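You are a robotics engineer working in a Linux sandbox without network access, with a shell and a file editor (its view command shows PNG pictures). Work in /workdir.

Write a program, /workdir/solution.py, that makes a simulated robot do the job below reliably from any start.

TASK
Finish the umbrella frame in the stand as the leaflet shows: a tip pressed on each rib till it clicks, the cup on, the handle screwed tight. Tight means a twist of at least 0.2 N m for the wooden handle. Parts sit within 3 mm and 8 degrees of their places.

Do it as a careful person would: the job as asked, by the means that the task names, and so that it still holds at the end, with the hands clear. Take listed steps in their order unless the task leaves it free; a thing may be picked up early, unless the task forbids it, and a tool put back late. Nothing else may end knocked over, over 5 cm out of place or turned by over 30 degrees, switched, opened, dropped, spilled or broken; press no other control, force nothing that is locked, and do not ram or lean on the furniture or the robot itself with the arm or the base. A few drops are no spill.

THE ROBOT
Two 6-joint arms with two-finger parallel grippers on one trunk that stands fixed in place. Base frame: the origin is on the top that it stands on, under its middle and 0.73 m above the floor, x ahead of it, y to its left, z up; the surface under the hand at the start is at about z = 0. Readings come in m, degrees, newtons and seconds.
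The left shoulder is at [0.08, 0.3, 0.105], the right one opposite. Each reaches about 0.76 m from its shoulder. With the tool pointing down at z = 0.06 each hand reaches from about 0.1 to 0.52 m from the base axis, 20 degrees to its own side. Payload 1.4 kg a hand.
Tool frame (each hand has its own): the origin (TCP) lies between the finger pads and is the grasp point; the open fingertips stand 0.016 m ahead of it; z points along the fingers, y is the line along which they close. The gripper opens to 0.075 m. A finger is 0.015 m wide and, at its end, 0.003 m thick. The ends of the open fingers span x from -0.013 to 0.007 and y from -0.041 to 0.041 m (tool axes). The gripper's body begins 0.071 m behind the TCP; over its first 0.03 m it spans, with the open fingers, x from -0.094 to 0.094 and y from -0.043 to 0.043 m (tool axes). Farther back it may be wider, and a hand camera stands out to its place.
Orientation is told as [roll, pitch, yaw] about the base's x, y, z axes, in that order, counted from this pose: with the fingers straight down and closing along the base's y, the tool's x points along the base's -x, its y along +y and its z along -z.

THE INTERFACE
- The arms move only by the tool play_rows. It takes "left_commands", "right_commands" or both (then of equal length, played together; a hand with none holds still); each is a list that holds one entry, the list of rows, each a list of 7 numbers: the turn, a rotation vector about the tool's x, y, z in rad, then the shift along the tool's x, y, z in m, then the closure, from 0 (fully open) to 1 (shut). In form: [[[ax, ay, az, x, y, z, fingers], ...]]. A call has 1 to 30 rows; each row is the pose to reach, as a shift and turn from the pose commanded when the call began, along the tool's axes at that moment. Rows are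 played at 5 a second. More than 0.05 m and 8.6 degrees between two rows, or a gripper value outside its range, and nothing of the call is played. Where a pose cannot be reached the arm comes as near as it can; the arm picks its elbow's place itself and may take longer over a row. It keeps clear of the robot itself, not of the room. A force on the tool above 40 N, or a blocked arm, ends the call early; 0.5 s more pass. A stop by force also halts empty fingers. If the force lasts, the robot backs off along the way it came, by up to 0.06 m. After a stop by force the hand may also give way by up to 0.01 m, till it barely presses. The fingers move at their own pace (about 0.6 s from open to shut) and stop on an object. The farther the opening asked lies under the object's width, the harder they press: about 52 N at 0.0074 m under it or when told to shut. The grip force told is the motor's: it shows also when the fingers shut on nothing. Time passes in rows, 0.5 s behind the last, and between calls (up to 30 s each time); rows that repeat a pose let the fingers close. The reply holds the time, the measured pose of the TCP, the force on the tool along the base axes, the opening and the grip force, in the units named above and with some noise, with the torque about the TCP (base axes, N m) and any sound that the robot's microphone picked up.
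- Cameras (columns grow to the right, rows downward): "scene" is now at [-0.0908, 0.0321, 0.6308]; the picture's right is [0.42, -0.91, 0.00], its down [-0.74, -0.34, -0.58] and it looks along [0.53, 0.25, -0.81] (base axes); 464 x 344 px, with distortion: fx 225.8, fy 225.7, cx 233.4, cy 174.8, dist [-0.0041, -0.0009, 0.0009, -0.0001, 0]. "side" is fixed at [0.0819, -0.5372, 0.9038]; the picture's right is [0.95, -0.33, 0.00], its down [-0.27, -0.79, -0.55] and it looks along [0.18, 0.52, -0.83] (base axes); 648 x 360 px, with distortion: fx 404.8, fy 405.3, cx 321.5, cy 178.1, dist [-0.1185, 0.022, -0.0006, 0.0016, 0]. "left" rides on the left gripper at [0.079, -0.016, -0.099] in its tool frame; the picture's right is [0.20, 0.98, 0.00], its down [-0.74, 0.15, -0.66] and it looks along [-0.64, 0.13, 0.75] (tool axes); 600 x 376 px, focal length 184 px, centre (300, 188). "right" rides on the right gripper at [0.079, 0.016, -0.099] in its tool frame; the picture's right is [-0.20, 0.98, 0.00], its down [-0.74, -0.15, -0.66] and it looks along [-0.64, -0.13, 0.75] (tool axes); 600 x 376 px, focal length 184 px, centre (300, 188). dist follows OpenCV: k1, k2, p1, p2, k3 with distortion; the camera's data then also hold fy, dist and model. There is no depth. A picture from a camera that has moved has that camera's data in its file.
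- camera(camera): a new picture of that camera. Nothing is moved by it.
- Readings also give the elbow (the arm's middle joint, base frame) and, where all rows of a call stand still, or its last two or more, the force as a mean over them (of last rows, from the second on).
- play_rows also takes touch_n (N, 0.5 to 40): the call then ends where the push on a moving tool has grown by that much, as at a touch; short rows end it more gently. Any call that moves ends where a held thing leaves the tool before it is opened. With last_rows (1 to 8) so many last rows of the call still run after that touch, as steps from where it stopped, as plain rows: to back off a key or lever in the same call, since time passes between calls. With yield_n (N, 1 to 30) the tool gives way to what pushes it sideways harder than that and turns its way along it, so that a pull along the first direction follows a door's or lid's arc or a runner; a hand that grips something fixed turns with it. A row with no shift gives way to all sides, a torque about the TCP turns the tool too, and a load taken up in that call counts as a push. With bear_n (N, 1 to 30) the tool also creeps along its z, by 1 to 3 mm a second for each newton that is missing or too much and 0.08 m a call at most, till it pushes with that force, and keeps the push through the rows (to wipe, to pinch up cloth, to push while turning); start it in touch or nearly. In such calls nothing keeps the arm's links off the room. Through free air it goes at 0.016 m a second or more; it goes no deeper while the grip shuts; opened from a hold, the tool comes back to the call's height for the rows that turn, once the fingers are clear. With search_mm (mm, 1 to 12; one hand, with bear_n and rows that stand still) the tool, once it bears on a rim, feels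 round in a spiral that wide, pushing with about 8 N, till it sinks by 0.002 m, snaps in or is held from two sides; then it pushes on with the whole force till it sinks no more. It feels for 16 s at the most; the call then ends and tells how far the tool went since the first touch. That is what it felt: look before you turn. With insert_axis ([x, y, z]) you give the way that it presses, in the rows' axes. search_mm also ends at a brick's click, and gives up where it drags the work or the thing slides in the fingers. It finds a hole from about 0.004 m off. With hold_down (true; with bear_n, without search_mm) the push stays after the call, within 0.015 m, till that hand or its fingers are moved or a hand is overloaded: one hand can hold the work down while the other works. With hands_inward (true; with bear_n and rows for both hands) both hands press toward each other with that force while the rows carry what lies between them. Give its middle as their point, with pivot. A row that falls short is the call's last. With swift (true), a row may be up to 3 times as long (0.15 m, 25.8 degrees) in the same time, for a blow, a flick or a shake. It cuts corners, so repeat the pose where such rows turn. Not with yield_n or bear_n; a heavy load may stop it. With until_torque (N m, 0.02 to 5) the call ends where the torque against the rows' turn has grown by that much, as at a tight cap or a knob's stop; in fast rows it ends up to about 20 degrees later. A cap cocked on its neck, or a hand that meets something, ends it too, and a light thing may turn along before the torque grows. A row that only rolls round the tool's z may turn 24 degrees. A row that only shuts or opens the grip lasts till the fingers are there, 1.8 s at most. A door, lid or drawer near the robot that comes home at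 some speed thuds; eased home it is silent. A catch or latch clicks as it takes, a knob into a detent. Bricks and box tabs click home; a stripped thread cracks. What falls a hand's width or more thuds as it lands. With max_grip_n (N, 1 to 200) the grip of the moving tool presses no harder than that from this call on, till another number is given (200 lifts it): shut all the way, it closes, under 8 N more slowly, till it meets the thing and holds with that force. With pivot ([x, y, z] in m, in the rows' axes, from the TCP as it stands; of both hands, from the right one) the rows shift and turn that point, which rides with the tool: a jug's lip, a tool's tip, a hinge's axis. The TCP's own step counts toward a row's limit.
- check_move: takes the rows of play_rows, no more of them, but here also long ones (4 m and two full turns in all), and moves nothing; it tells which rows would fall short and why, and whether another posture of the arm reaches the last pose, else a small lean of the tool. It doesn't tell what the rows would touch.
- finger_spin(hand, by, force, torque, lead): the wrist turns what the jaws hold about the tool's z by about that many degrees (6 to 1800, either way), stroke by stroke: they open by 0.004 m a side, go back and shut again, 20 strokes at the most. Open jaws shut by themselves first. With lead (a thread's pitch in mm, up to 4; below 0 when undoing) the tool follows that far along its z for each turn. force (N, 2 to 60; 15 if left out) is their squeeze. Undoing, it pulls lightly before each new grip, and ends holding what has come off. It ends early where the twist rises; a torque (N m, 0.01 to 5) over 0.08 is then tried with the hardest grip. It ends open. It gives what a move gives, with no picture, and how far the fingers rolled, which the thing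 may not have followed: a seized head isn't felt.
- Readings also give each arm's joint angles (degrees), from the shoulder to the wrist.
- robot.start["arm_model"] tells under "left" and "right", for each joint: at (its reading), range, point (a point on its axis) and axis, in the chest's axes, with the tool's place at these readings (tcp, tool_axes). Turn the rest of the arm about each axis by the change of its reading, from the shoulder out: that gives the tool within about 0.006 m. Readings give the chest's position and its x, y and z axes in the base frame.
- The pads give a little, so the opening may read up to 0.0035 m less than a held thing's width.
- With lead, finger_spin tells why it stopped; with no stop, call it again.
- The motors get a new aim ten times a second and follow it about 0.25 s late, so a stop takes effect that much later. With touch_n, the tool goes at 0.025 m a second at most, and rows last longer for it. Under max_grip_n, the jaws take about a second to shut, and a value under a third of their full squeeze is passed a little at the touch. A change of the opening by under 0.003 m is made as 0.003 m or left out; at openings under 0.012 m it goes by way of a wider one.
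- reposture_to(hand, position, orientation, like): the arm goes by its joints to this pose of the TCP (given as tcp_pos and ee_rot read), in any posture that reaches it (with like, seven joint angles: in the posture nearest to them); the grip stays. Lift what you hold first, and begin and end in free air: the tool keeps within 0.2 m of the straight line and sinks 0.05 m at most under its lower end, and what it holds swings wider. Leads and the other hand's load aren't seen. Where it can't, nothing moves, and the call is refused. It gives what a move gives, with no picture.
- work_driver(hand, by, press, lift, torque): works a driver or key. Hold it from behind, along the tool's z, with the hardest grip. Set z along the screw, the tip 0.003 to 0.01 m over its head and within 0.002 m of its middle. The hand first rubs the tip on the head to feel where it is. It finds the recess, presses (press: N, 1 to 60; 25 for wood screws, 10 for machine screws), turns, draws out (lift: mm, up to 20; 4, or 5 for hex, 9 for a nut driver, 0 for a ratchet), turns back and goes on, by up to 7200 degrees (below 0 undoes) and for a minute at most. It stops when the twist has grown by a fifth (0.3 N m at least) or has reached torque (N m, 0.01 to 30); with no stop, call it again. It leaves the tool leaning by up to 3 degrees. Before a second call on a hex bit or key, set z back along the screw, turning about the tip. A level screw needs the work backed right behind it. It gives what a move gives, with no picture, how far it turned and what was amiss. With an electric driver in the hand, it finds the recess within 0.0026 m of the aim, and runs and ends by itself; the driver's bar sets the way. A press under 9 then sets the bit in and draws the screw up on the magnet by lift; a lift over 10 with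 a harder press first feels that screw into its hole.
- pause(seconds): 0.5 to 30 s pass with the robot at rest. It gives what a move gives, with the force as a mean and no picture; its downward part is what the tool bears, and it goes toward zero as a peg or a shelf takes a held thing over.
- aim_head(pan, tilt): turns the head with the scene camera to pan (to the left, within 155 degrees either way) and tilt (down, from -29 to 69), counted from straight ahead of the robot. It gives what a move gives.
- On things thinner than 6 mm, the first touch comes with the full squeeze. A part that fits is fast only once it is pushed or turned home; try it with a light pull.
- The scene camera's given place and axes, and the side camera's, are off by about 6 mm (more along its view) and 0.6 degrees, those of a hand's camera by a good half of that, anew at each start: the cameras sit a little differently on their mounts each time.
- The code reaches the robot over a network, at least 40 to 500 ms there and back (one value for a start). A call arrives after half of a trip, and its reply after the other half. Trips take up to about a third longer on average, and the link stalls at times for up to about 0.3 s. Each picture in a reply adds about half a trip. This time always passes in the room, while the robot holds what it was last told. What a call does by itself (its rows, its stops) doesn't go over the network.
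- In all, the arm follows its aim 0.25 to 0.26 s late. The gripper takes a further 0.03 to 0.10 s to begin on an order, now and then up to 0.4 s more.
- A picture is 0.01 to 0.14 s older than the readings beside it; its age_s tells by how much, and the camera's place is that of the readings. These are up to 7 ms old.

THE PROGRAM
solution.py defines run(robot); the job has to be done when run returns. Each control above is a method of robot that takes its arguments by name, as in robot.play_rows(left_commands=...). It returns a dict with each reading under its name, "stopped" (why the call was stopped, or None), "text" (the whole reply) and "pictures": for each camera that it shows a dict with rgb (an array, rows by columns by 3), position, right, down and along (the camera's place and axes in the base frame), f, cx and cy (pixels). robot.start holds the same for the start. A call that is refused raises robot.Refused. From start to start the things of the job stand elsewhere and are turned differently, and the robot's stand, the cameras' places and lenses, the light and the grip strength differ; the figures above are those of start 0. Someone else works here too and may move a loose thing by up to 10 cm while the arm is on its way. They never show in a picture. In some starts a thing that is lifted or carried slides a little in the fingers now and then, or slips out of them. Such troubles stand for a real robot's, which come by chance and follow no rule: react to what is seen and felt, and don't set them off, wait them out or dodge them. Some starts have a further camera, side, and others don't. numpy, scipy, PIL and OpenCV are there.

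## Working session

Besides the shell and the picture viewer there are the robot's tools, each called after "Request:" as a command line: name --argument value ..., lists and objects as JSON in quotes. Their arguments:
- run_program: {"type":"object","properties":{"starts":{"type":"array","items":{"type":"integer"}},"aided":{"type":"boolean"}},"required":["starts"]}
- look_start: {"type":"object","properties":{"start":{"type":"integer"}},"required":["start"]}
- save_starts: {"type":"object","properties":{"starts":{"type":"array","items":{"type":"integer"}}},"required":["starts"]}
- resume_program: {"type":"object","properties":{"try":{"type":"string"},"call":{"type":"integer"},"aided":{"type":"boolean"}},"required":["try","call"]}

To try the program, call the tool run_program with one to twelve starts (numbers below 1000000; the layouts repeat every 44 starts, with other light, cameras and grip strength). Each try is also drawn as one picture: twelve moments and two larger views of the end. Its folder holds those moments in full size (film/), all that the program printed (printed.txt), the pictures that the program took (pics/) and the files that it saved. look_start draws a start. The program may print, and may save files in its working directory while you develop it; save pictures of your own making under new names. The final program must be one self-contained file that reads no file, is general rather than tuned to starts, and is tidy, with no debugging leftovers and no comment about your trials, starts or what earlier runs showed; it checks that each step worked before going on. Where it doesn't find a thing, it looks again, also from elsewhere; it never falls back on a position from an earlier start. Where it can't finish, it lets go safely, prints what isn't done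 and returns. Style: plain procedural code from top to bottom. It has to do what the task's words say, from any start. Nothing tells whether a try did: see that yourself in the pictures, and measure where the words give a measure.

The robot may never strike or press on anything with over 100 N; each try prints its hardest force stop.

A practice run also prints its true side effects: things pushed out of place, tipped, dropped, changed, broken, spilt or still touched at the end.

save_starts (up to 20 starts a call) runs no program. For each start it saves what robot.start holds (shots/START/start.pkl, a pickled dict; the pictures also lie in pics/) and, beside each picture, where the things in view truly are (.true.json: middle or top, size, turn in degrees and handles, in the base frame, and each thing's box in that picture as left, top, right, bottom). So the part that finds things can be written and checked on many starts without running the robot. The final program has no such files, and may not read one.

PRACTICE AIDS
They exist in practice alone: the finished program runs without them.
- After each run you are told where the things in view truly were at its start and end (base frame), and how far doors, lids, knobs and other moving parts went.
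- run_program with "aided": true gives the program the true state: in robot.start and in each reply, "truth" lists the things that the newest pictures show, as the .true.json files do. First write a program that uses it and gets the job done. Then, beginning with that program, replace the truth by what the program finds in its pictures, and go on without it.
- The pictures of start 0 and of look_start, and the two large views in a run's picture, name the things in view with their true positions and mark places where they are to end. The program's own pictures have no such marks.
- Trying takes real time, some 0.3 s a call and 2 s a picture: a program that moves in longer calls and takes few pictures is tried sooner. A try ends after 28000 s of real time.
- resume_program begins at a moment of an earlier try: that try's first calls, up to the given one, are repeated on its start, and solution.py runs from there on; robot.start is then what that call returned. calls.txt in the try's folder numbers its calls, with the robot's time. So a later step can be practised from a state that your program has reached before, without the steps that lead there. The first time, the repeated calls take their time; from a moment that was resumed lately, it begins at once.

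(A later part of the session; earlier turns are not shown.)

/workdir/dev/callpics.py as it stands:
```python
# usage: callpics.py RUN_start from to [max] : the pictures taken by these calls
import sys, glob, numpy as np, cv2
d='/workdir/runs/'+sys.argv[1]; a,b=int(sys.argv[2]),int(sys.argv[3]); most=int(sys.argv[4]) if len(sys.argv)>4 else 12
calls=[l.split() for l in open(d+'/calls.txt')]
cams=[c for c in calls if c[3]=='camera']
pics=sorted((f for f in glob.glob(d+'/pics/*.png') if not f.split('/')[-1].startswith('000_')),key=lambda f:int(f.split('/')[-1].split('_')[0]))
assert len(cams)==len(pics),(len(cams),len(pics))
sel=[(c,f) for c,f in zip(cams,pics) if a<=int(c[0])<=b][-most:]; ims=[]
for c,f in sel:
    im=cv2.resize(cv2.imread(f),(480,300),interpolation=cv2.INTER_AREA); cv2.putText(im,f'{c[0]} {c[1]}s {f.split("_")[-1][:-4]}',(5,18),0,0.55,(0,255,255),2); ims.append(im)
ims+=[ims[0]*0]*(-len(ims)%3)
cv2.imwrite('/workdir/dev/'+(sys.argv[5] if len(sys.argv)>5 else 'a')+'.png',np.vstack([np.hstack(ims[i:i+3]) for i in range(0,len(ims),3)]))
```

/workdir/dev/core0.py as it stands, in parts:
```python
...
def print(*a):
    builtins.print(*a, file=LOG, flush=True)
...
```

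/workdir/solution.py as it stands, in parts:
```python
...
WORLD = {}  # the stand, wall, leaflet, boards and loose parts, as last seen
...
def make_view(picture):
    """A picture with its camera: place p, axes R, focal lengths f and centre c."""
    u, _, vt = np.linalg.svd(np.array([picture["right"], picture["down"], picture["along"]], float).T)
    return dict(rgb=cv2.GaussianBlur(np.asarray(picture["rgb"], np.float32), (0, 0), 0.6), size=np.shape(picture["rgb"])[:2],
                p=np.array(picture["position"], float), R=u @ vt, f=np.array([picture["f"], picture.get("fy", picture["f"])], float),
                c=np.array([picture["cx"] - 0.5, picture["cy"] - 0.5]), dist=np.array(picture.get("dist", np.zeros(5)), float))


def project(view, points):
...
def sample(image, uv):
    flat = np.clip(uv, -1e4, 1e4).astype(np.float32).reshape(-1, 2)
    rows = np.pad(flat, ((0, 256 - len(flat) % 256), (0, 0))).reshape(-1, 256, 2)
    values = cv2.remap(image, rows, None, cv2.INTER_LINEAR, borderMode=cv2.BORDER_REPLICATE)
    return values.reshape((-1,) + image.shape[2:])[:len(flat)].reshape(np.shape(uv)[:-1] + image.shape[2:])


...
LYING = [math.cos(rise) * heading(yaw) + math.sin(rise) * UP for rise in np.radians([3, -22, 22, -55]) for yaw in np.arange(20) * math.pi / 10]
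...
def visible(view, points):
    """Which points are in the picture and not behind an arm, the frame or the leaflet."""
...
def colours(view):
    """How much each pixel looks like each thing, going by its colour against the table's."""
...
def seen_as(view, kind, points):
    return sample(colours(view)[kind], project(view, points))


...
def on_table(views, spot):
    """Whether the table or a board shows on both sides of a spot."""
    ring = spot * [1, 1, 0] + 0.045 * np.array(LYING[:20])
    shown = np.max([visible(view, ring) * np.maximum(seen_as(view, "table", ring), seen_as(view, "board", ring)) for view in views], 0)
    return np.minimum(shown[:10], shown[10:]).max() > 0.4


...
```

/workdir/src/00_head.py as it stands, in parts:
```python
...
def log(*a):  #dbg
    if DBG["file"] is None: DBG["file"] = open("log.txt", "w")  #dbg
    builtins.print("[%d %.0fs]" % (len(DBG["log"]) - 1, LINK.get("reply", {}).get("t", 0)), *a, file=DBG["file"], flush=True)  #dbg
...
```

View /workdir/dev/a.png

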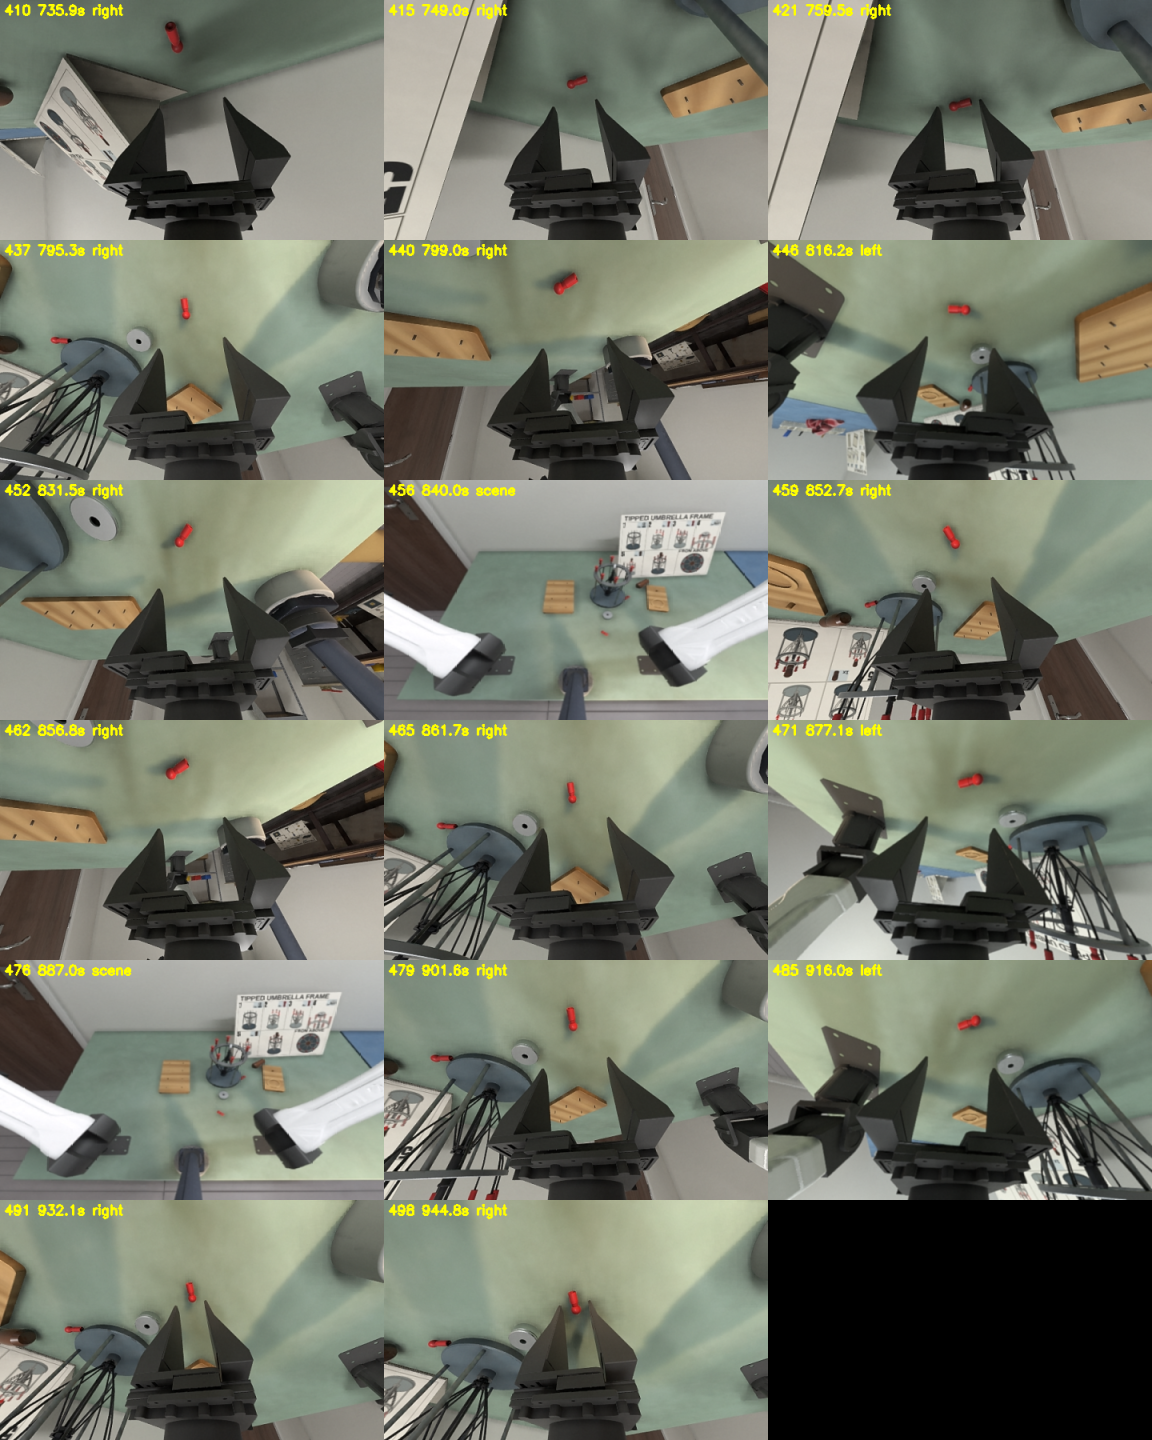

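View /workdir/dev/b.png

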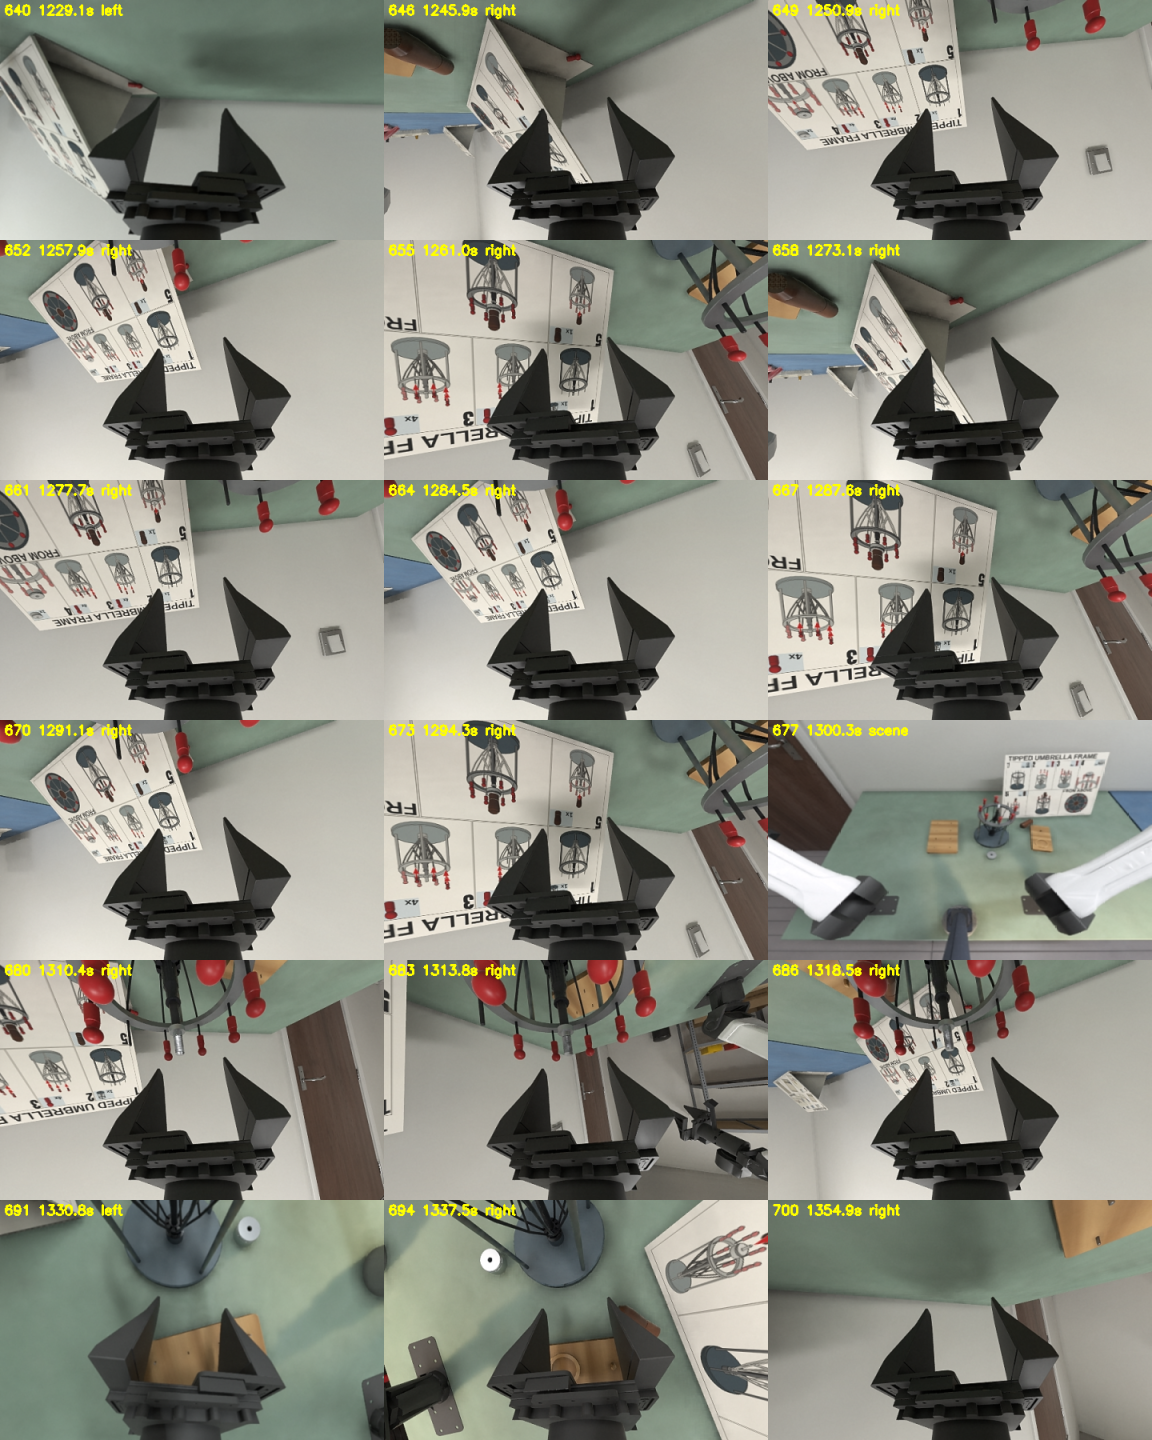

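View /workdir/dev/c.png

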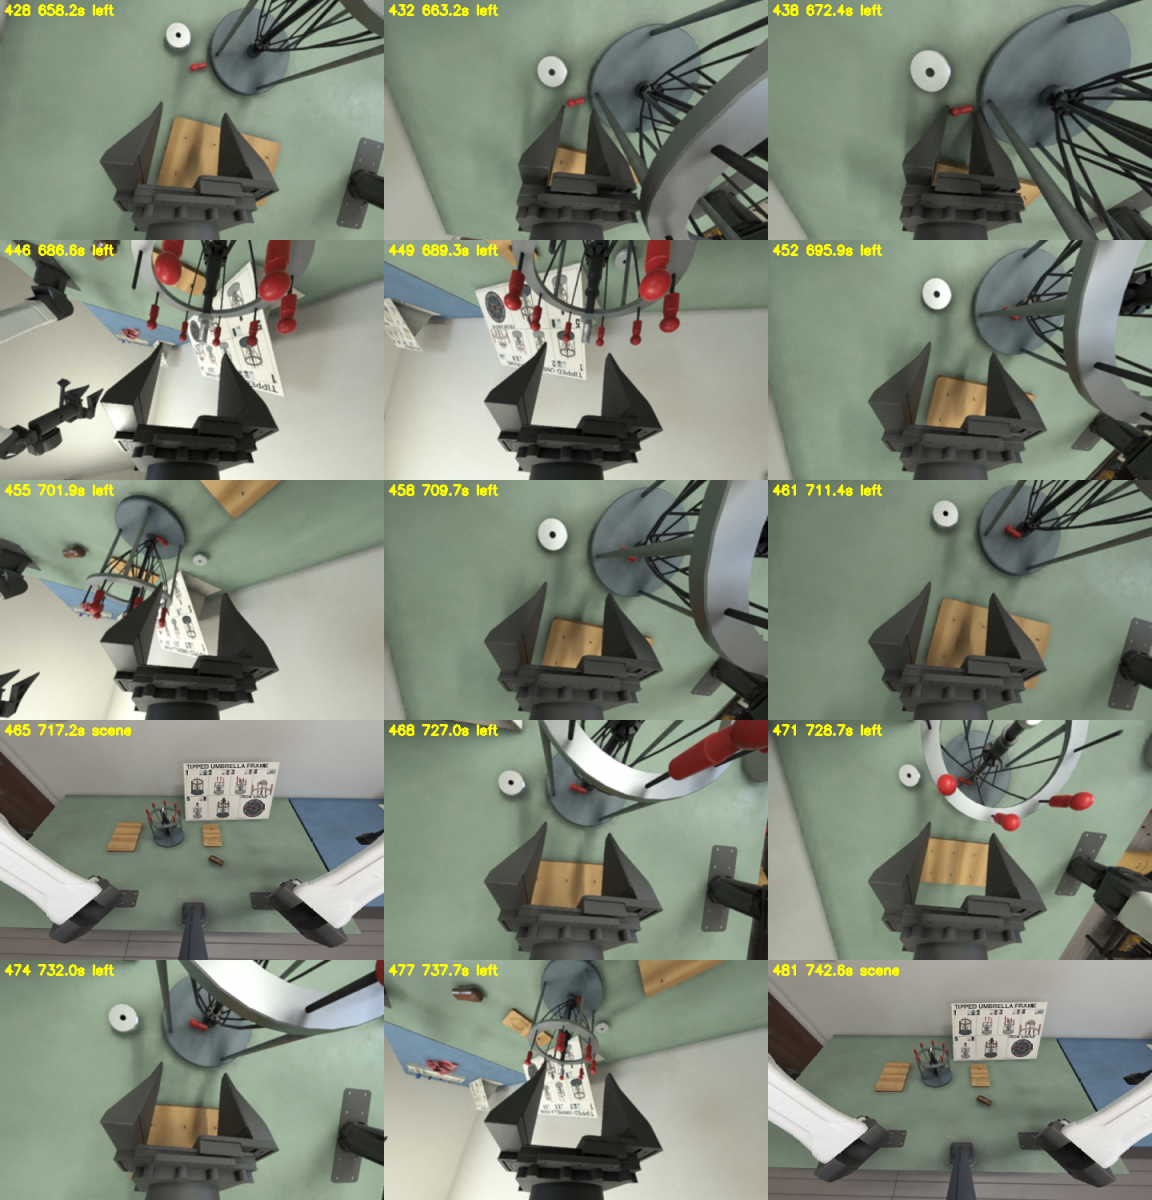

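```bash
cd /workdir; python3 dev/callpics.py 061_start135 525 566 9 a; python3 - <<'P'
import cv2
im=cv2.imread('/workdir/dev/a.png'); cv2.imwrite('/workdir/dev/a.png',cv2.resize(im,None,fx=0.85,fy=0.85,interpolation=cv2.INTER_AREA))
calls=[l.split() for l in open(f'/workdir/runs/061_start135/calls.txt')]
print(' '.join(c[0]+{'camera':'C','check_move':'k'}.get(c[3],c[3][0])+'@'+c[1] for c in calls[530:566]))
calls=[l.split() for l in open(f'/workdir/runs/061_start140/calls.txt')]
print(' '.join(c[0]+{'camera':'C','check_move':'k'}.get(c[3],c[3][0])+'@'+c[1] for c in calls[430:447]))
P
sed -n 1,140p src/30_move.py
```

```text
531r@1000.9 532k@1001.2 533p@1006.4 534C@1006.6 535k@1007.0 536p@1012.9 537C@1013.2 538p@1017.7 539k@1018.0 540p@1022.9 541C@1023.1 542p@1024.7 543p@1027.4 544p@1030.4 545p@1033.3 546p@1035.2 547p@1036.6 548p@1038.3 549C@1038.6 550p@1040.3 551p@1041.6 552p@1043.2 553k@1043.6 554p@1045.6 555r@1047.1 556k@1047.4 557p@1050.5 558C@1050.7 559k@1051.1 560p@1057.0 561C@1057.3 562k@1057.7 563p@1062.8 564a@1064.0 565C@1064.2 566k@1070.5
431p@663.1 432C@663.2 433p@664.5 434p@667.4 435p@669.4 436p@670.8 437p@672.3 438C@672.4 439p@673.9 440p@676.1 441p@677.4 442p@678.6 443k@679.0 444p@685.5 445p@686.5 446C@686.6 447k@686.7


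# ---------------------------------------------------------------- moving

WIDEST = 0.075
# Margins and numbers of random poses with which a way is sought, one after the other.
EFFORTS = ((0.022, 40), (0.022, 120), (0.015, 120), (0.011, 120))
PARKED, TURNED_AWAY = np.radians([[-55, -38, 85, 60, 90, 0], [-100, -12, 75, 85, 90, 0]])


def rows_to(side, poses):
    """The rows for these poses; their turns go on smoothly past half a turn."""
    (p0, R0), rows, last = ARM[side]["command"], [], np.zeros(3)
    closure = min(1.0, max(0.0, 1 - ARM[side]["opening"] / WIDEST))
    for p, R in poses:
        turn = rotvec(R0.T @ R)
        last = min(turn, turn - 2 * math.pi * unit(turn), key=lambda v: norm(v - last))
        rows.append([*map(float, last), *map(float, R0.T @ (p - p0)), closure])
    return {side + "_commands": [rows]}


def take(reply):
    LINK["reply"] = reply
    LINK["heard"] += str(reply.get("heard", "")) + " "
    note("move", reply)  #dbg
    if reply.get("heard"): log("   HEARD", reply["heard"])  #dbg


def anchor(side, pose=None):
    """After a stop the commanded pose is known only roughly; this commands it, or another pose, anew in absolute terms."""
    if not ARM[side]["adrift"]:
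        return
    p, R = pose or ARM[side]["command"]
    turn = Rotation.from_matrix(R @ DOWN_POSE.T).as_euler("xyz", degrees=True)
    like = np.insert(np.degrees(ik(side, p, R)), 2, 0.0)
    try:
        reply = LINK["robot"].reposture_to(hand=side, position=[*map(float, p)], orientation=[*map(float, turn)], like=[*map(float, like)])
    except LINK["robot"].Refused:
        log("   REFUSED anchor")  #dbg
        return
    ARM[side].update(command=(p, R), adrift=False)
    take(reply)


def play(side, poses, **options):
    """Plays the poses as rows; tells whether they all were played."""
    for i in range(0, len(poses), 30):
        batch = poses[i:i + 30]
        reply = LINK["robot"].play_rows(**rows_to(side, batch), **options)
        ARM[side]["command"] = batch[-1]
        take(reply)
        short = re.search(r"out of reach.*?row (\d+)", reply["text"])
        if reply["stopped"] or short: log("   STOP", reply["stopped"], [l for l in reply["text"].split("\n") if "reach" in l])  #dbg
        if reply["stopped"]:
            for each in SIGN:
                ARM[each].update(command=read_pose(each), adrift=True)
            return False
        if short:
            ARM[side].update(command=batch[int(short[1]) - 1], adrift=True)
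            anchor(side, read_pose(side))
            return False
    return True


def reachable(side, poses, ahead=()):
    """Asks the robot whether it would play these poses and those ahead of them, with the fingers as wide as they now are;
    None if the last is out of reach by any way."""
    poses = [*poses[::-math.ceil(len(poses) / (30 - len(ahead)))][::-1], *ahead]
    try:
        reply = LINK["robot"].check_move(**rows_to(side, poses))
    except LINK["robot"].Refused:
        log("   REFUSED check")  #dbg
        return False
    note("check", reply)  #dbg
    if "fall short" in reply["text"]: log("   CHECK", len(poses), reply["text"][:250])  #dbg
    return None if "no clear posture" in reply["text"] else "fall short" not in reply["text"]


def joint_line(side, qa, qb, step=0.04, turn=8 * DEG):
    """Poses along a straight line in the joints, no farther apart than step and turn."""
    n = 1
    while True:
        poses = [fk(side, qa + (qb - qa) * k / n) for k in range(n + 1)]
        worst = max(max(norm(b[0] - a[0]) / step, norm(rotvec(a[1].T @ b[1])) / turn) for a, b in zip(poses, poses[1:]))
        if worst < 1:
            return poses[1:]
        n = max(n + 1, math.ceil(n * worst))


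def through(side, points, **pace):
    """Poses from the present command through these joint values."""
    points = [commanded(side), *np.clip(points, *LIMITS.T)]
    return [pose for qa, qb in zip(points, points[1:]) for pose in joint_line(side, qa, qb, **pace)]


def led(side, points):
    """The commands that take joints with friction through these values, which begin where they are."""
    return [q + friction_lag(side, q, np.tanh((qb - qa) / 0.002)) for qa, qb in zip(points, points[1:]) for q in (qa, qb)]


def find_way(side, start, goal, room, refused, margin, count):
    """Joint values to pass through on a short way that keeps a margin from the room, or None.
    It tries the straight way unless that was refused, then ways by so many random poses at a time and by poses that the arm came by."""
    arm = ARM[side]
    opening = max(arm["opening"], LINK["reply"][side + "_grip_width"])
    ends = [(fk(side, q)[0], clearance(side, q, opening, room, arm["held"])) for q in (start, goal)]

    def free(q):
        p = fk(side, q)[0]
        need = min(margin, *(0.8 * space - 0.002 + 0.15 * norm(p - end) for end, space in ends))
        return clearance(side, q, opening, room, arm["held"]) >= need

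    def open_between(qa, qb):
        n = 2 + int(norm((qb - qa) * weights) / 0.012)
        return all(free(qa + (qb - qa) * t) for t in RANDOM.permutation(np.arange(1, n) / n))

    weights = np.array([0.45, 0.4, 0.35, 0.25, 0.18, 0.13])
    nodes, verdicts = [start, goal], {(0, 1): False} if refused else {}
    for spread in (0, 0.15, 0.3, 0.5, 0.7):
        more = arm["trail"][-8:] + [PARKED] if spread == 0.3 else []
        for _ in range(count if spread else 0):
            q = start + (goal - start) * RANDOM.choice([0, 1, RANDOM.random()], p=[0.3, 0.3, 0.4])
            more.append(q + spread * (RANDOM.normal(size=6) * [0.6, 0.6, 0.7, 0.8, 0.9, 1.3] + [0, -0.7, -0.3, 0, 0, 0]))
        nodes += [q for q in more if slack(q) > min(2 * DEG, slack(start), slack(goal)) and free(q)]
        cost = cdist(nodes * weights, nodes * weights) + 0.02
        for _ in range(2 * count):
            for edge, is_open in verdicts.items():
                if not is_open:
                    cost[edge] = cost[edge[::-1]] = 0
            length, before = dijkstra(cost, indices=0, return_predecessors=True)
            if not np.isfinite(length[1]):
                break
            way = [1]
            while way[0]:
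                way.insert(0, before[way[0]])
            for edge in map(tuple, map(sorted, zip(way, way[1:]))):
                if edge not in verdicts:
                    verdicts[edge] = open_between(nodes[edge[0]], nodes[edge[1]])
                if not verdicts[edge]:
                    break
```

View /workdir/dev/a.png

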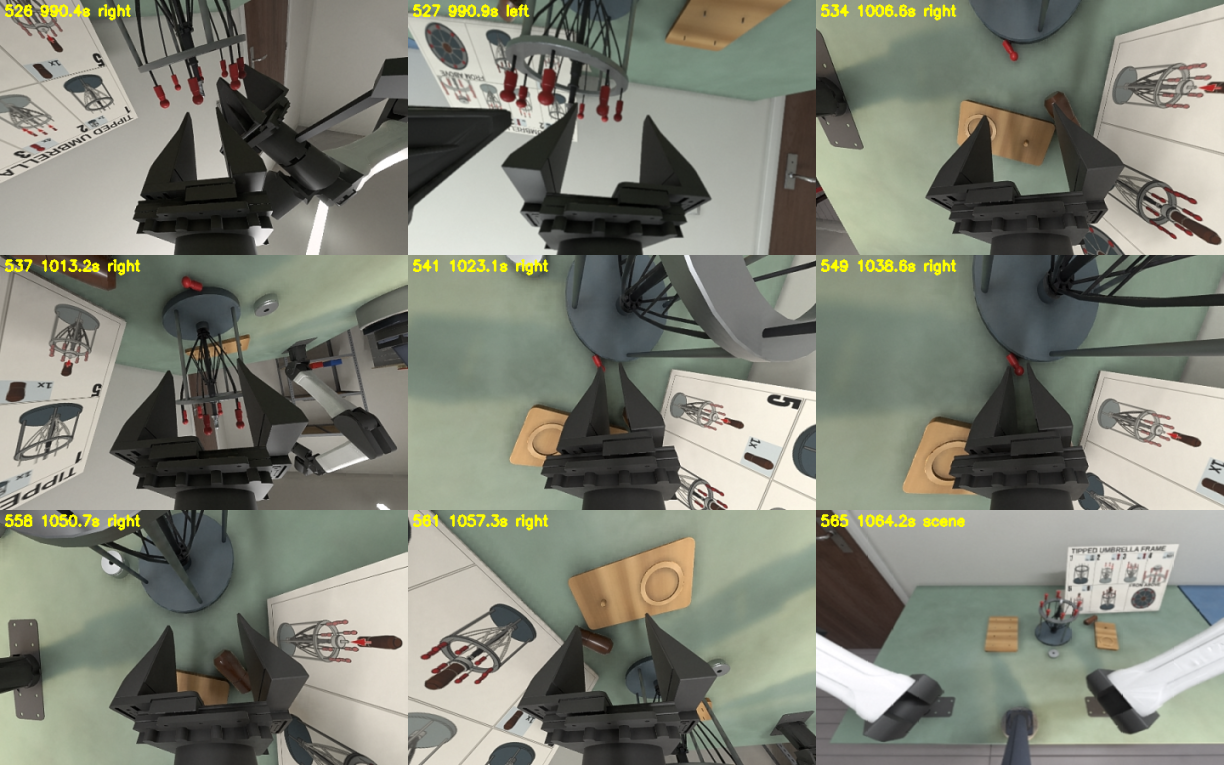

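```bash
cd /workdir; grep -n "FOOT_R\|FOOT_H" src/20_shapes.py | head; sed -n '/^def grip/,/^def /p' src/30_move.py; grep -n "max_grip_n\|grip(side" src/*.py | cut -c1-170; cat > dev/rp.py <<'P'
import sys, json, glob, importlib; sys.path.insert(0,'/workdir')
import solution as S
from solution import *
from PIL import Image
def load(run, call):
    d='/workdir/runs/'+run
    cams=[l.split() for l in open(d+'/calls.txt') if l.split()[3]=='camera']
    pics=sorted((f for f in glob.glob(d+'/pics/*.png') if not f.split('/')[-1].startswith('000_')),key=lambda f:int(f.split('/')[-1].split('_')[0]))
    f=dict((int(c[0]),f) for c,f in zip(cams,pics))[call]
    j=json.load(open(f[:-4]+'.json')); j['rgb']=np.array(Image.open(f).convert('RGB'))
    return dict(make_view(j),camera=f.split('_')[-1][:-4],arms=np.array([[9,9,9,.01]]),hands={})
def world(stand, leaflet, tipped):
    WORLD.update(stand=np.array([*stand,0.]),turn=0.0,table={},boards=[],parts=[],tipped=list(tipped),doubt=0,refuted=[],wall=0.72,failed=[],installs={}); WORLD['on stud']=[]
    WORLD['leaflet']=(np.array([*leaflet,0.]),0.0)
def blob(v):
    n,lab,st,c=cv2.connectedComponentsWithStats((colours(v)['tip']>0.5).astype(np.uint8))
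    out=[]
    for i in range(1,n):
        if st[i,4]>25:
            ray=v['R']@np.r_[(c[i]-v['c'])/v['f'],1]; out.append(v['p']+ray*(0.005-v['p'][2])/ray[2] if ray[2]<-0.2 else None)
    return [o for o in out if o is not None]
def ringvals(v,spot,key):
    ring=spot*[1,1,0]+0.045*np.array(LYING[:20]); sh=visible(v,ring)*seen_as(v,key,ring); return np.minimum(sh[:10],sh[10:]).max()
if __name__=='__main__':
  for run,stand,leaf,calls in (('061_start135',(0.387,-0.13),(0.56,-0.2),(437,440,459,462,479,485)),('060_start111',(0.387,-0.03),(0.56,-0.1),(539,542)),('060_start113',(0.237,0.02),(0.42,-0.04),(483,486)),('060_start112',(0.387,0.07),(0.58,-0.02),(416,419)),('060_start114',(0.387,0.02),(0.58,-0.06),(364,367)),('060_start118',(0.337,0.07),(0.53,0.0),(242,245))):
    world(stand,leaf,range(7))
    for c in calls:
        v=load(run,c); colours(v)
        for spot in blob(v):
            ring=spot*[1,1,0]+0.045*np.array(LYING[:20]); logs=sample(np.log(v['rgb']+6),project(v,ring))-WORLD['table'][v['camera']]
            r,b=logs[:,0]-logs[:,1],logs[:,2]-logs[:,1]; ok=visible(v,ring)
            if ok.any(): print(run,c,np.round(spot,3),'on_table',on_table([v],spot),'vis',ok.sum(),'sum',np.round(np.percentile((r+b)[ok],[20,50,80]),2),'diff',np.round(np.percentile((r-b)[ok],[20,50,80]),2))
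P
python3 dev/rp.py
```

```text
6:FOOT_R, FOOT_H = 0.072, 0.014
151:    height = FOOT_H * (np.linalg.norm((points - WORLD["stand"])[..., :2], axis=-1) < FOOT_R + margin)
185:        solids += [solid([UP], [0 * UP]), cone(stand, FOOT_R, 0.0, FOOT_H)]
def grip(side, opening, **options):
    """Opens or shuts the fingers where they are; tells how wide they end."""
    ARM[side]["opening"] = opening
    play(side, [ARM[side]["command"]] * 3, **options)
    return LINK["reply"][side + "_grip_width"]


def is_parked(side):
src/30_move.py:170:        grip(side, opening)
src/30_move.py:237:def grip(side, opening, **options):
src/65_pick.py:78:            return held if grip(side, 0.0, max_grip_n=20 if part["kind"] == "cup" else 200) > 0.004 else None
src/65_pick.py:118:        grip(side, pick["opening"])
src/65_pick.py:140:                grip(side, min(WIDEST, LINK["reply"][side + "_grip_width"] + 0.012))
src/70_fit.py:178:    grip(side, SHAPES[kind]["grip"][1] + 0.018)
src/70_fit.py:200:        if settle(side, *over(held, target, yaw, height), 0.001) and grip(side, 0.0, max_grip_n=200) > 0.004:
src/70_fit.py:204:        grip(side, 0.03)
src/80_screw.py:35:    if grip(side, 0.0, max_grip_n=30) < 0.02:
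src/80_screw.py:40:    while yaw > end + 3 * DEG and twist < TIGHT and swing(side, lean, yaw, yaw - 3 * DEG, max_grip_n=200):
src/80_screw.py:44:    grip(side, 0.056)
src/80_screw.py:67:        grip(side, WIDEST)
061_start135 437 [ 0.195 -0.113  0.005] on_table False vis 20 sum [-0.01  0.    0.01] diff [0.1  0.13 0.15]
061_start135 437 [ 0.406 -0.231  0.005] on_table True vis 20 sum [-0.    0.03  0.16] diff [-0.18 -0.02 -0.01]
061_start135 440 [ 0.195 -0.112  0.005] on_table False vis 15 sum [-0.02 -0.01  0.  ] diff [0.11 0.12 0.14]
061_start135 440 [-0.049 -0.197  0.005] on_table False vis 10 sum [0.01 0.15 0.29] diff [0.09 0.09 0.18]
061_start135 459 [ 0.195 -0.112  0.005] on_table False vis 20 sum [-0.01  0.01  0.01] diff [0.11 0.12 0.13]
061_start135 459 [ 0.398 -0.23   0.005] on_table True vis 20 sum [-0.    0.02  0.17] diff [-0.18 -0.02 -0.01]
061_start135 462 [ 0.194 -0.112  0.005] on_table False vis 16 sum [-0.02 -0.01  0.  ] diff [0.12 0.13 0.14]
061_start135 462 [-0.05  -0.204  0.005] on_table False vis 10 sum [0.01 0.16 0.29] diff [0.1  0.1  0.23]
061_start135 479 [ 0.195 -0.112  0.005] on_table False vis 20 sum [-0.    0.01  0.01] diff [0.11 0.13 0.14]
061_start135 479 [ 0.397 -0.227  0.005] on_table True vis 20 sum [0.   0.03 0.16] diff [-0.18 -0.01  0.  ]
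061_start135 485 [ 0.195 -0.105  0.005] on_table True vis 20 sum [-0.04 -0.03 -0.  ] diff [0.06 0.07 0.08]
060_start111 539 [0.236 0.171 0.005] on_table True vis 20 sum [-0.04 -0.03 -0.02] diff [0.   0.01 0.02]
060_start111 542 [0.239 0.167 0.005] on_table True vis 20 sum [-0.04 -0.03 -0.02] diff [-0.   -0.    0.02]
060_start113 483 [0.397 0.302 0.005] on_table True vis 20 sum [0.   0.01 0.03] diff [-0.01 -0.    0.01]
060_start113 486 [0.392 0.304 0.005] on_table True vis 11 sum [-0.03 -0.02  0.  ] diff [-0.01  0.01  0.01]
060_start112 416 [0.503 0.142 0.005] on_table True vis 20 sum [-0.02 -0.01  0.01] diff [0.01 0.02 0.03]
060_start112 419 [0.48  0.186 0.005] on_table True vis 20 sum [-0.    0.01  0.07] diff [0.01 0.01 0.17]Traceback (most recent call last):
  File "/workdir/dev/rp.py", line 30, in <module>
    ring=spot*[1,1,0]+0.045*np.array(LYING[:20]); logs=sample(np.log(v['rgb']+6),project(v,ring))-WORLD['table'][v['camera']]
                                                                                                  ~~~~~~~~~~~~~~^^^^^^^^^^^^^
KeyError: 'left'
```

```bash
cd /workdir; sed -n '/^FOOT_R/,/^def obstacles/p' src/20_shapes.py | head -120 | cut -c1-170; cat dev/f1.py
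```

```text
FOOT_R, FOOT_H = 0.072, 0.014
RING_OUT, RING_IN, RING_TOP, RING_BOTTOM = 0.0667, 0.0528, 0.1567, 0.1512
RIB_CIRCLE, RIB_R, RIB_TOP = 0.06, 0.0013, 0.185
POST_CIRCLE, POST_R = 0.063, 0.0028
SHAFT_R, STUD_TOP = 0.0037, 0.21

# The parts are turned bodies. Heights count along the axis from the end that goes onto the frame.
# profile: (height, radius) in mm; rims: height, radius and the way the end faces; fill: balls (height, radius) that fill it;
# grip: height and width where the fingers take it; mouth: where its hole begins.
# On the frame, a part that is lower than caught has its rib or the stud in the hole, and at seat it is home.
SHAPES = {
    "tip": dict(profile=[(0, 4.3), (11.8, 4.3), (16.2, 3.3), (17.2, 4.06), (18.6, 5.07), (20.2, 5.61), (22.2, 5.61), (23.8, 5.07),
                         (25.2, 4.06), (26.3, 2.55), (26.9, 0.9)],
                rims=[], fill=[(0.003, 0.0046), (0.008, 0.0046), (0.013, 0.0046), (0.0212, 0.0058)],
                height=0.027, grip=(0.0212, 0.0114), mouth=0.0, caught=0.1838, seat=0.173),
    "cup": dict(profile=[(0, 19), (15, 19), (16, 18.5)],
                rims=[(0.016, 0.0187, 1), (0.016, 0.0039, 1)], fill=[(0.008, 0.02)],
                height=0.016, grip=(0.009, 0.038), mouth=0.015, caught=0.182, seat=0.1785),
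    "handle": dict(profile=[(0, 13.2), (20, 13.2), (28, 13.7), (36, 14.8), (44, 15.7), (50, 15.9), (55.5, 15.3), (62, 10.9)],
                   rims=[(0.0, 0.0132, -1), (0.0, 0.0044, -1), (0.062, 0.0109, 1)],
                   fill=[(0.01, 0.0138), (0.018, 0.0138), (0.027, 0.014), (0.037, 0.0152), (0.047, 0.016)],
                   height=0.062, grip=(0.046, 0.0315), mouth=0.0, caught=0.203, seat=0.1945),
}
BOARD_SIZES, BOARD_TOP = ((0.2, 0.12), (0.15, 0.08)), 0.012
LEAFLET_WIDTH, LEAFLET_DEPTH, LEAFLET_HEIGHT, LEAFLET_LEAN = 0.42, 0.2, 0.268, 26 * DEG


def finger_balls():
    """Balls (x, y beyond the pad, z, radius) that fill a finger, in tool axes."""
    balls = []
    for z, thick in ((0.0145, 0.003), (0.009, 0.0036), (0.002, 0.0046), (-0.006, 0.006), (-0.015, 0.008),
                     (-0.026, 0.013), (-0.04, 0.02), (-0.055, 0.024)):
        front, back = 0.0065 - thick / 2, -0.002 - (0.0145 - z) * 1.02 + 0.6 * (thick - 0.003) * (z > -0.05)
        balls += [(x, thick / 2, z, thick / 2) for x in np.linspace(front, back, 2 + int((front - back) / 0.013))]
    return np.array(balls)


FINGER = finger_balls()
PALM = np.array([(x, y, -0.074, 0.017) for x in (-0.081, -0.044, -0.007) for y in (-0.035, 0, 0.035)]
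                + [(-0.044, 0, z, 0.036) for z in (-0.105, -0.135, -0.17)]
                + [(x, 0.016 * x / 0.08, -0.113 + 0.07 * x, 0.009) for x in (0.0, 0.016, 0.032, 0.048, 0.064)]
                + [(0.087, y, -0.106, 0.018) for y in (0.008, 0.024)])
FINGER_BALLS, HAND_BALLS = 2 * len(FINGER), 2 * len(FINGER) + len(PALM)
BODY = np.array([(-0.005 - 0.2 * z, 0, z, 0.05) for z in np.arange(0.08, 0.66, 0.035)] + [(0, 0, 0.0, 0.056)]
                + [(BASE_X, s * BASE_Y, SHOULDER_Z, 0.035) for s in (-1, 1)]
                + [(BASE_X, s * BASE_Y, z, 0.037) for s in (-1, 1) for z in (0.008, 0.03, 0.052)])
PLATES = [dict(centre=arm_base(side), yaw=0.0, size=(0.072, 0.2), top=0.003) for side in SIGN]
RING = np.array([(*(RIB_CIRCLE * heading(a) + UP * 0.154), 0.008) for a in np.arange(40) * math.pi / 20])


def rib_spot(k):
    return RIB_CIRCLE * heading(WORLD["turn"] + k * math.pi / 4)


def post_spots():
    return [POST_CIRCLE * heading(WORLD["turn"] + (k + 0.25) * math.pi / 2) for k in range(4)]


def top_of(target):
    """The upper end of the stud, or of the rib with this number."""
    return WORLD["stand"] + (UP * STUD_TOP if target == "stud" else rib_spot(target) + UP * RIB_TOP)


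def seated(kind, target):
    return dict(kind=kind, base=top_of(target) * [1, 1, 0] + UP * SHAPES[kind]["seat"], axis=UP)


def in_tool(part, p, R):
    return dict(kind=part["kind"], base=(part["base"] - p) @ R, axis=part["axis"] @ R)


def in_world(held, p, R):
    return dict(kind=held["kind"], base=p + R @ held["base"], axis=R @ held["axis"])


def part_balls(part):
    fill = np.array(SHAPES[part["kind"]]["fill"])
    return np.c_[part["base"] + fill[:, :1] * part["axis"], fill[:, 1]]


def point_of(part, height):
    return part["base"] + height * part["axis"]


def middle_of(part):
    return point_of(part, SHAPES[part["kind"]]["height"] / 2)


def grip_point(part):
    return point_of(part, SHAPES[part["kind"]]["grip"][0])


def on_ring(part):
    return middle_of(part)[2] > RING_BOTTOM


def fingers_at(p, R, opening):
    finger = FINGER + [0, opening / 2, 0, 0]
    both = np.vstack([finger, finger * [1, -1, 1, 1]])
    return np.c_[p + both[:, :3] @ R.T, both[:, 3]]


def arm_balls(side, q, opening, held=None):
    """Balls (x, y, z, radius) that fill an arm: the fingers, the hand, the links, and last what it holds."""
    cal = ARM[side]["cal"]
    shoulder, elbow, wrist, cross, fifth, tcp, R = chain(side, q + cal[:6])
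    tcp = tcp + cal[6:9] + R @ cal[9:]
    knuckle = elbow - 0.06 * (rz(-SIGN[side] * q[0]) @ ry(q[1] + q[2]))[:, 0]
    t = np.linspace(0, 1, 6)[:, None]
    links = np.vstack([cross - 0.062 * fifth, (wrist + cross) / 2, wrist + t * (knuckle - wrist), elbow + t * (shoulder - elbow)])
    balls = [fingers_at(tcp, R, opening), np.c_[tcp + PALM[:, :3] * [1, -SIGN[side], 1] @ R.T, PALM[:, 3]],
             np.c_[links + cal[6:9], np.full(len(links), 0.048)]]
    return np.vstack(balls + ([part_balls(in_world(held, tcp, R))] if held else []))


def solid(outward, points):
    """A convex solid as 14 planes (outward normal, offset)."""
    planes = [np.r_[n, n @ p] for n, p in zip(outward, points)]
    return np.array(planes + planes[:1] * (14 - len(planes)))

# tips on the stand's foot: which have a pick or a push
exec(open('/workdir/dev/lib.py').read())
def log(*a): pass
import time
L=runlog('050_start65'); e=L[640]; reply=next(x for x in L[640::-1] if 'left_tcp_pos' in x); del L
restore(e); LINK['reply']=reply
rng=np.random.default_rng(int(sys.argv[1])); st0=WORLD['stand'].copy(); W0=pickle.dumps(WORLD); res=[]
for n in range(int(sys.argv[2])):
    WORLD.update(pickle.loads(W0)); WORLD['installs']={}; WORLD['failed']=[]
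    d=np.array([rng.choice([0.237,0.287,0.337,0.337,0.387,0.387]),rng.choice([-0.13,-0.08,-0.03,-0.03,0.02,0.07,0.12]),0])-st0
    if n==0: d=0*d
    WORLD['stand']=st0+d; WORLD['wall']+=d[0]; WORLD['leaflet']=(WORLD['leaflet'][0]+d,WORLD['leaflet'][1])
    for b in WORLD['boards']: b['centre']=b['centre']+d
    while True:
        r,a,yaw=math.sqrt(rng.uniform(0.022**2,0.066**2)),rng.uniform(-math.pi,math.pi),rng.uniform(0,2*math.pi)
        if n==0: r,a,yaw=0.0513,0.117,-161*DEG
        axis=LYING[0]@rz(-yaw); mid=WORLD['stand']+r*heading(a)+UP*0.0193
        part=dict(kind='tip',axis=axis,base=mid-axis*0.0135,score=0.7); WORLD['parts']=[part]
        if n==0 or gap(part_balls(part),obstacles(part,floor=False))>-0.002: break
    t=time.time(); pk=best_picks([part]); t1=time.time(); ps=pushes(part)
    res.append((bool(pk),bool(ps)))
    print(n,WORLD['stand'][:2].round(2),'r',round(r*1000),'a',round(a/DEG),'picks',len(pk),round(pk[0]['merit'],2) if pk else '', 'pushes',len(ps),(ps[0]['side'],round(ps[0]['merit'],2),mm(ps[0]['last']-ps[0]['first']),round(angle_between(ps[0]['R'][:,2],-UP)/DEG)) if ps else '',round(t1-t),round(time.time()-t1),flush=True)
res=np.array(res); print(res.mean(0),res.any(1).mean())
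```

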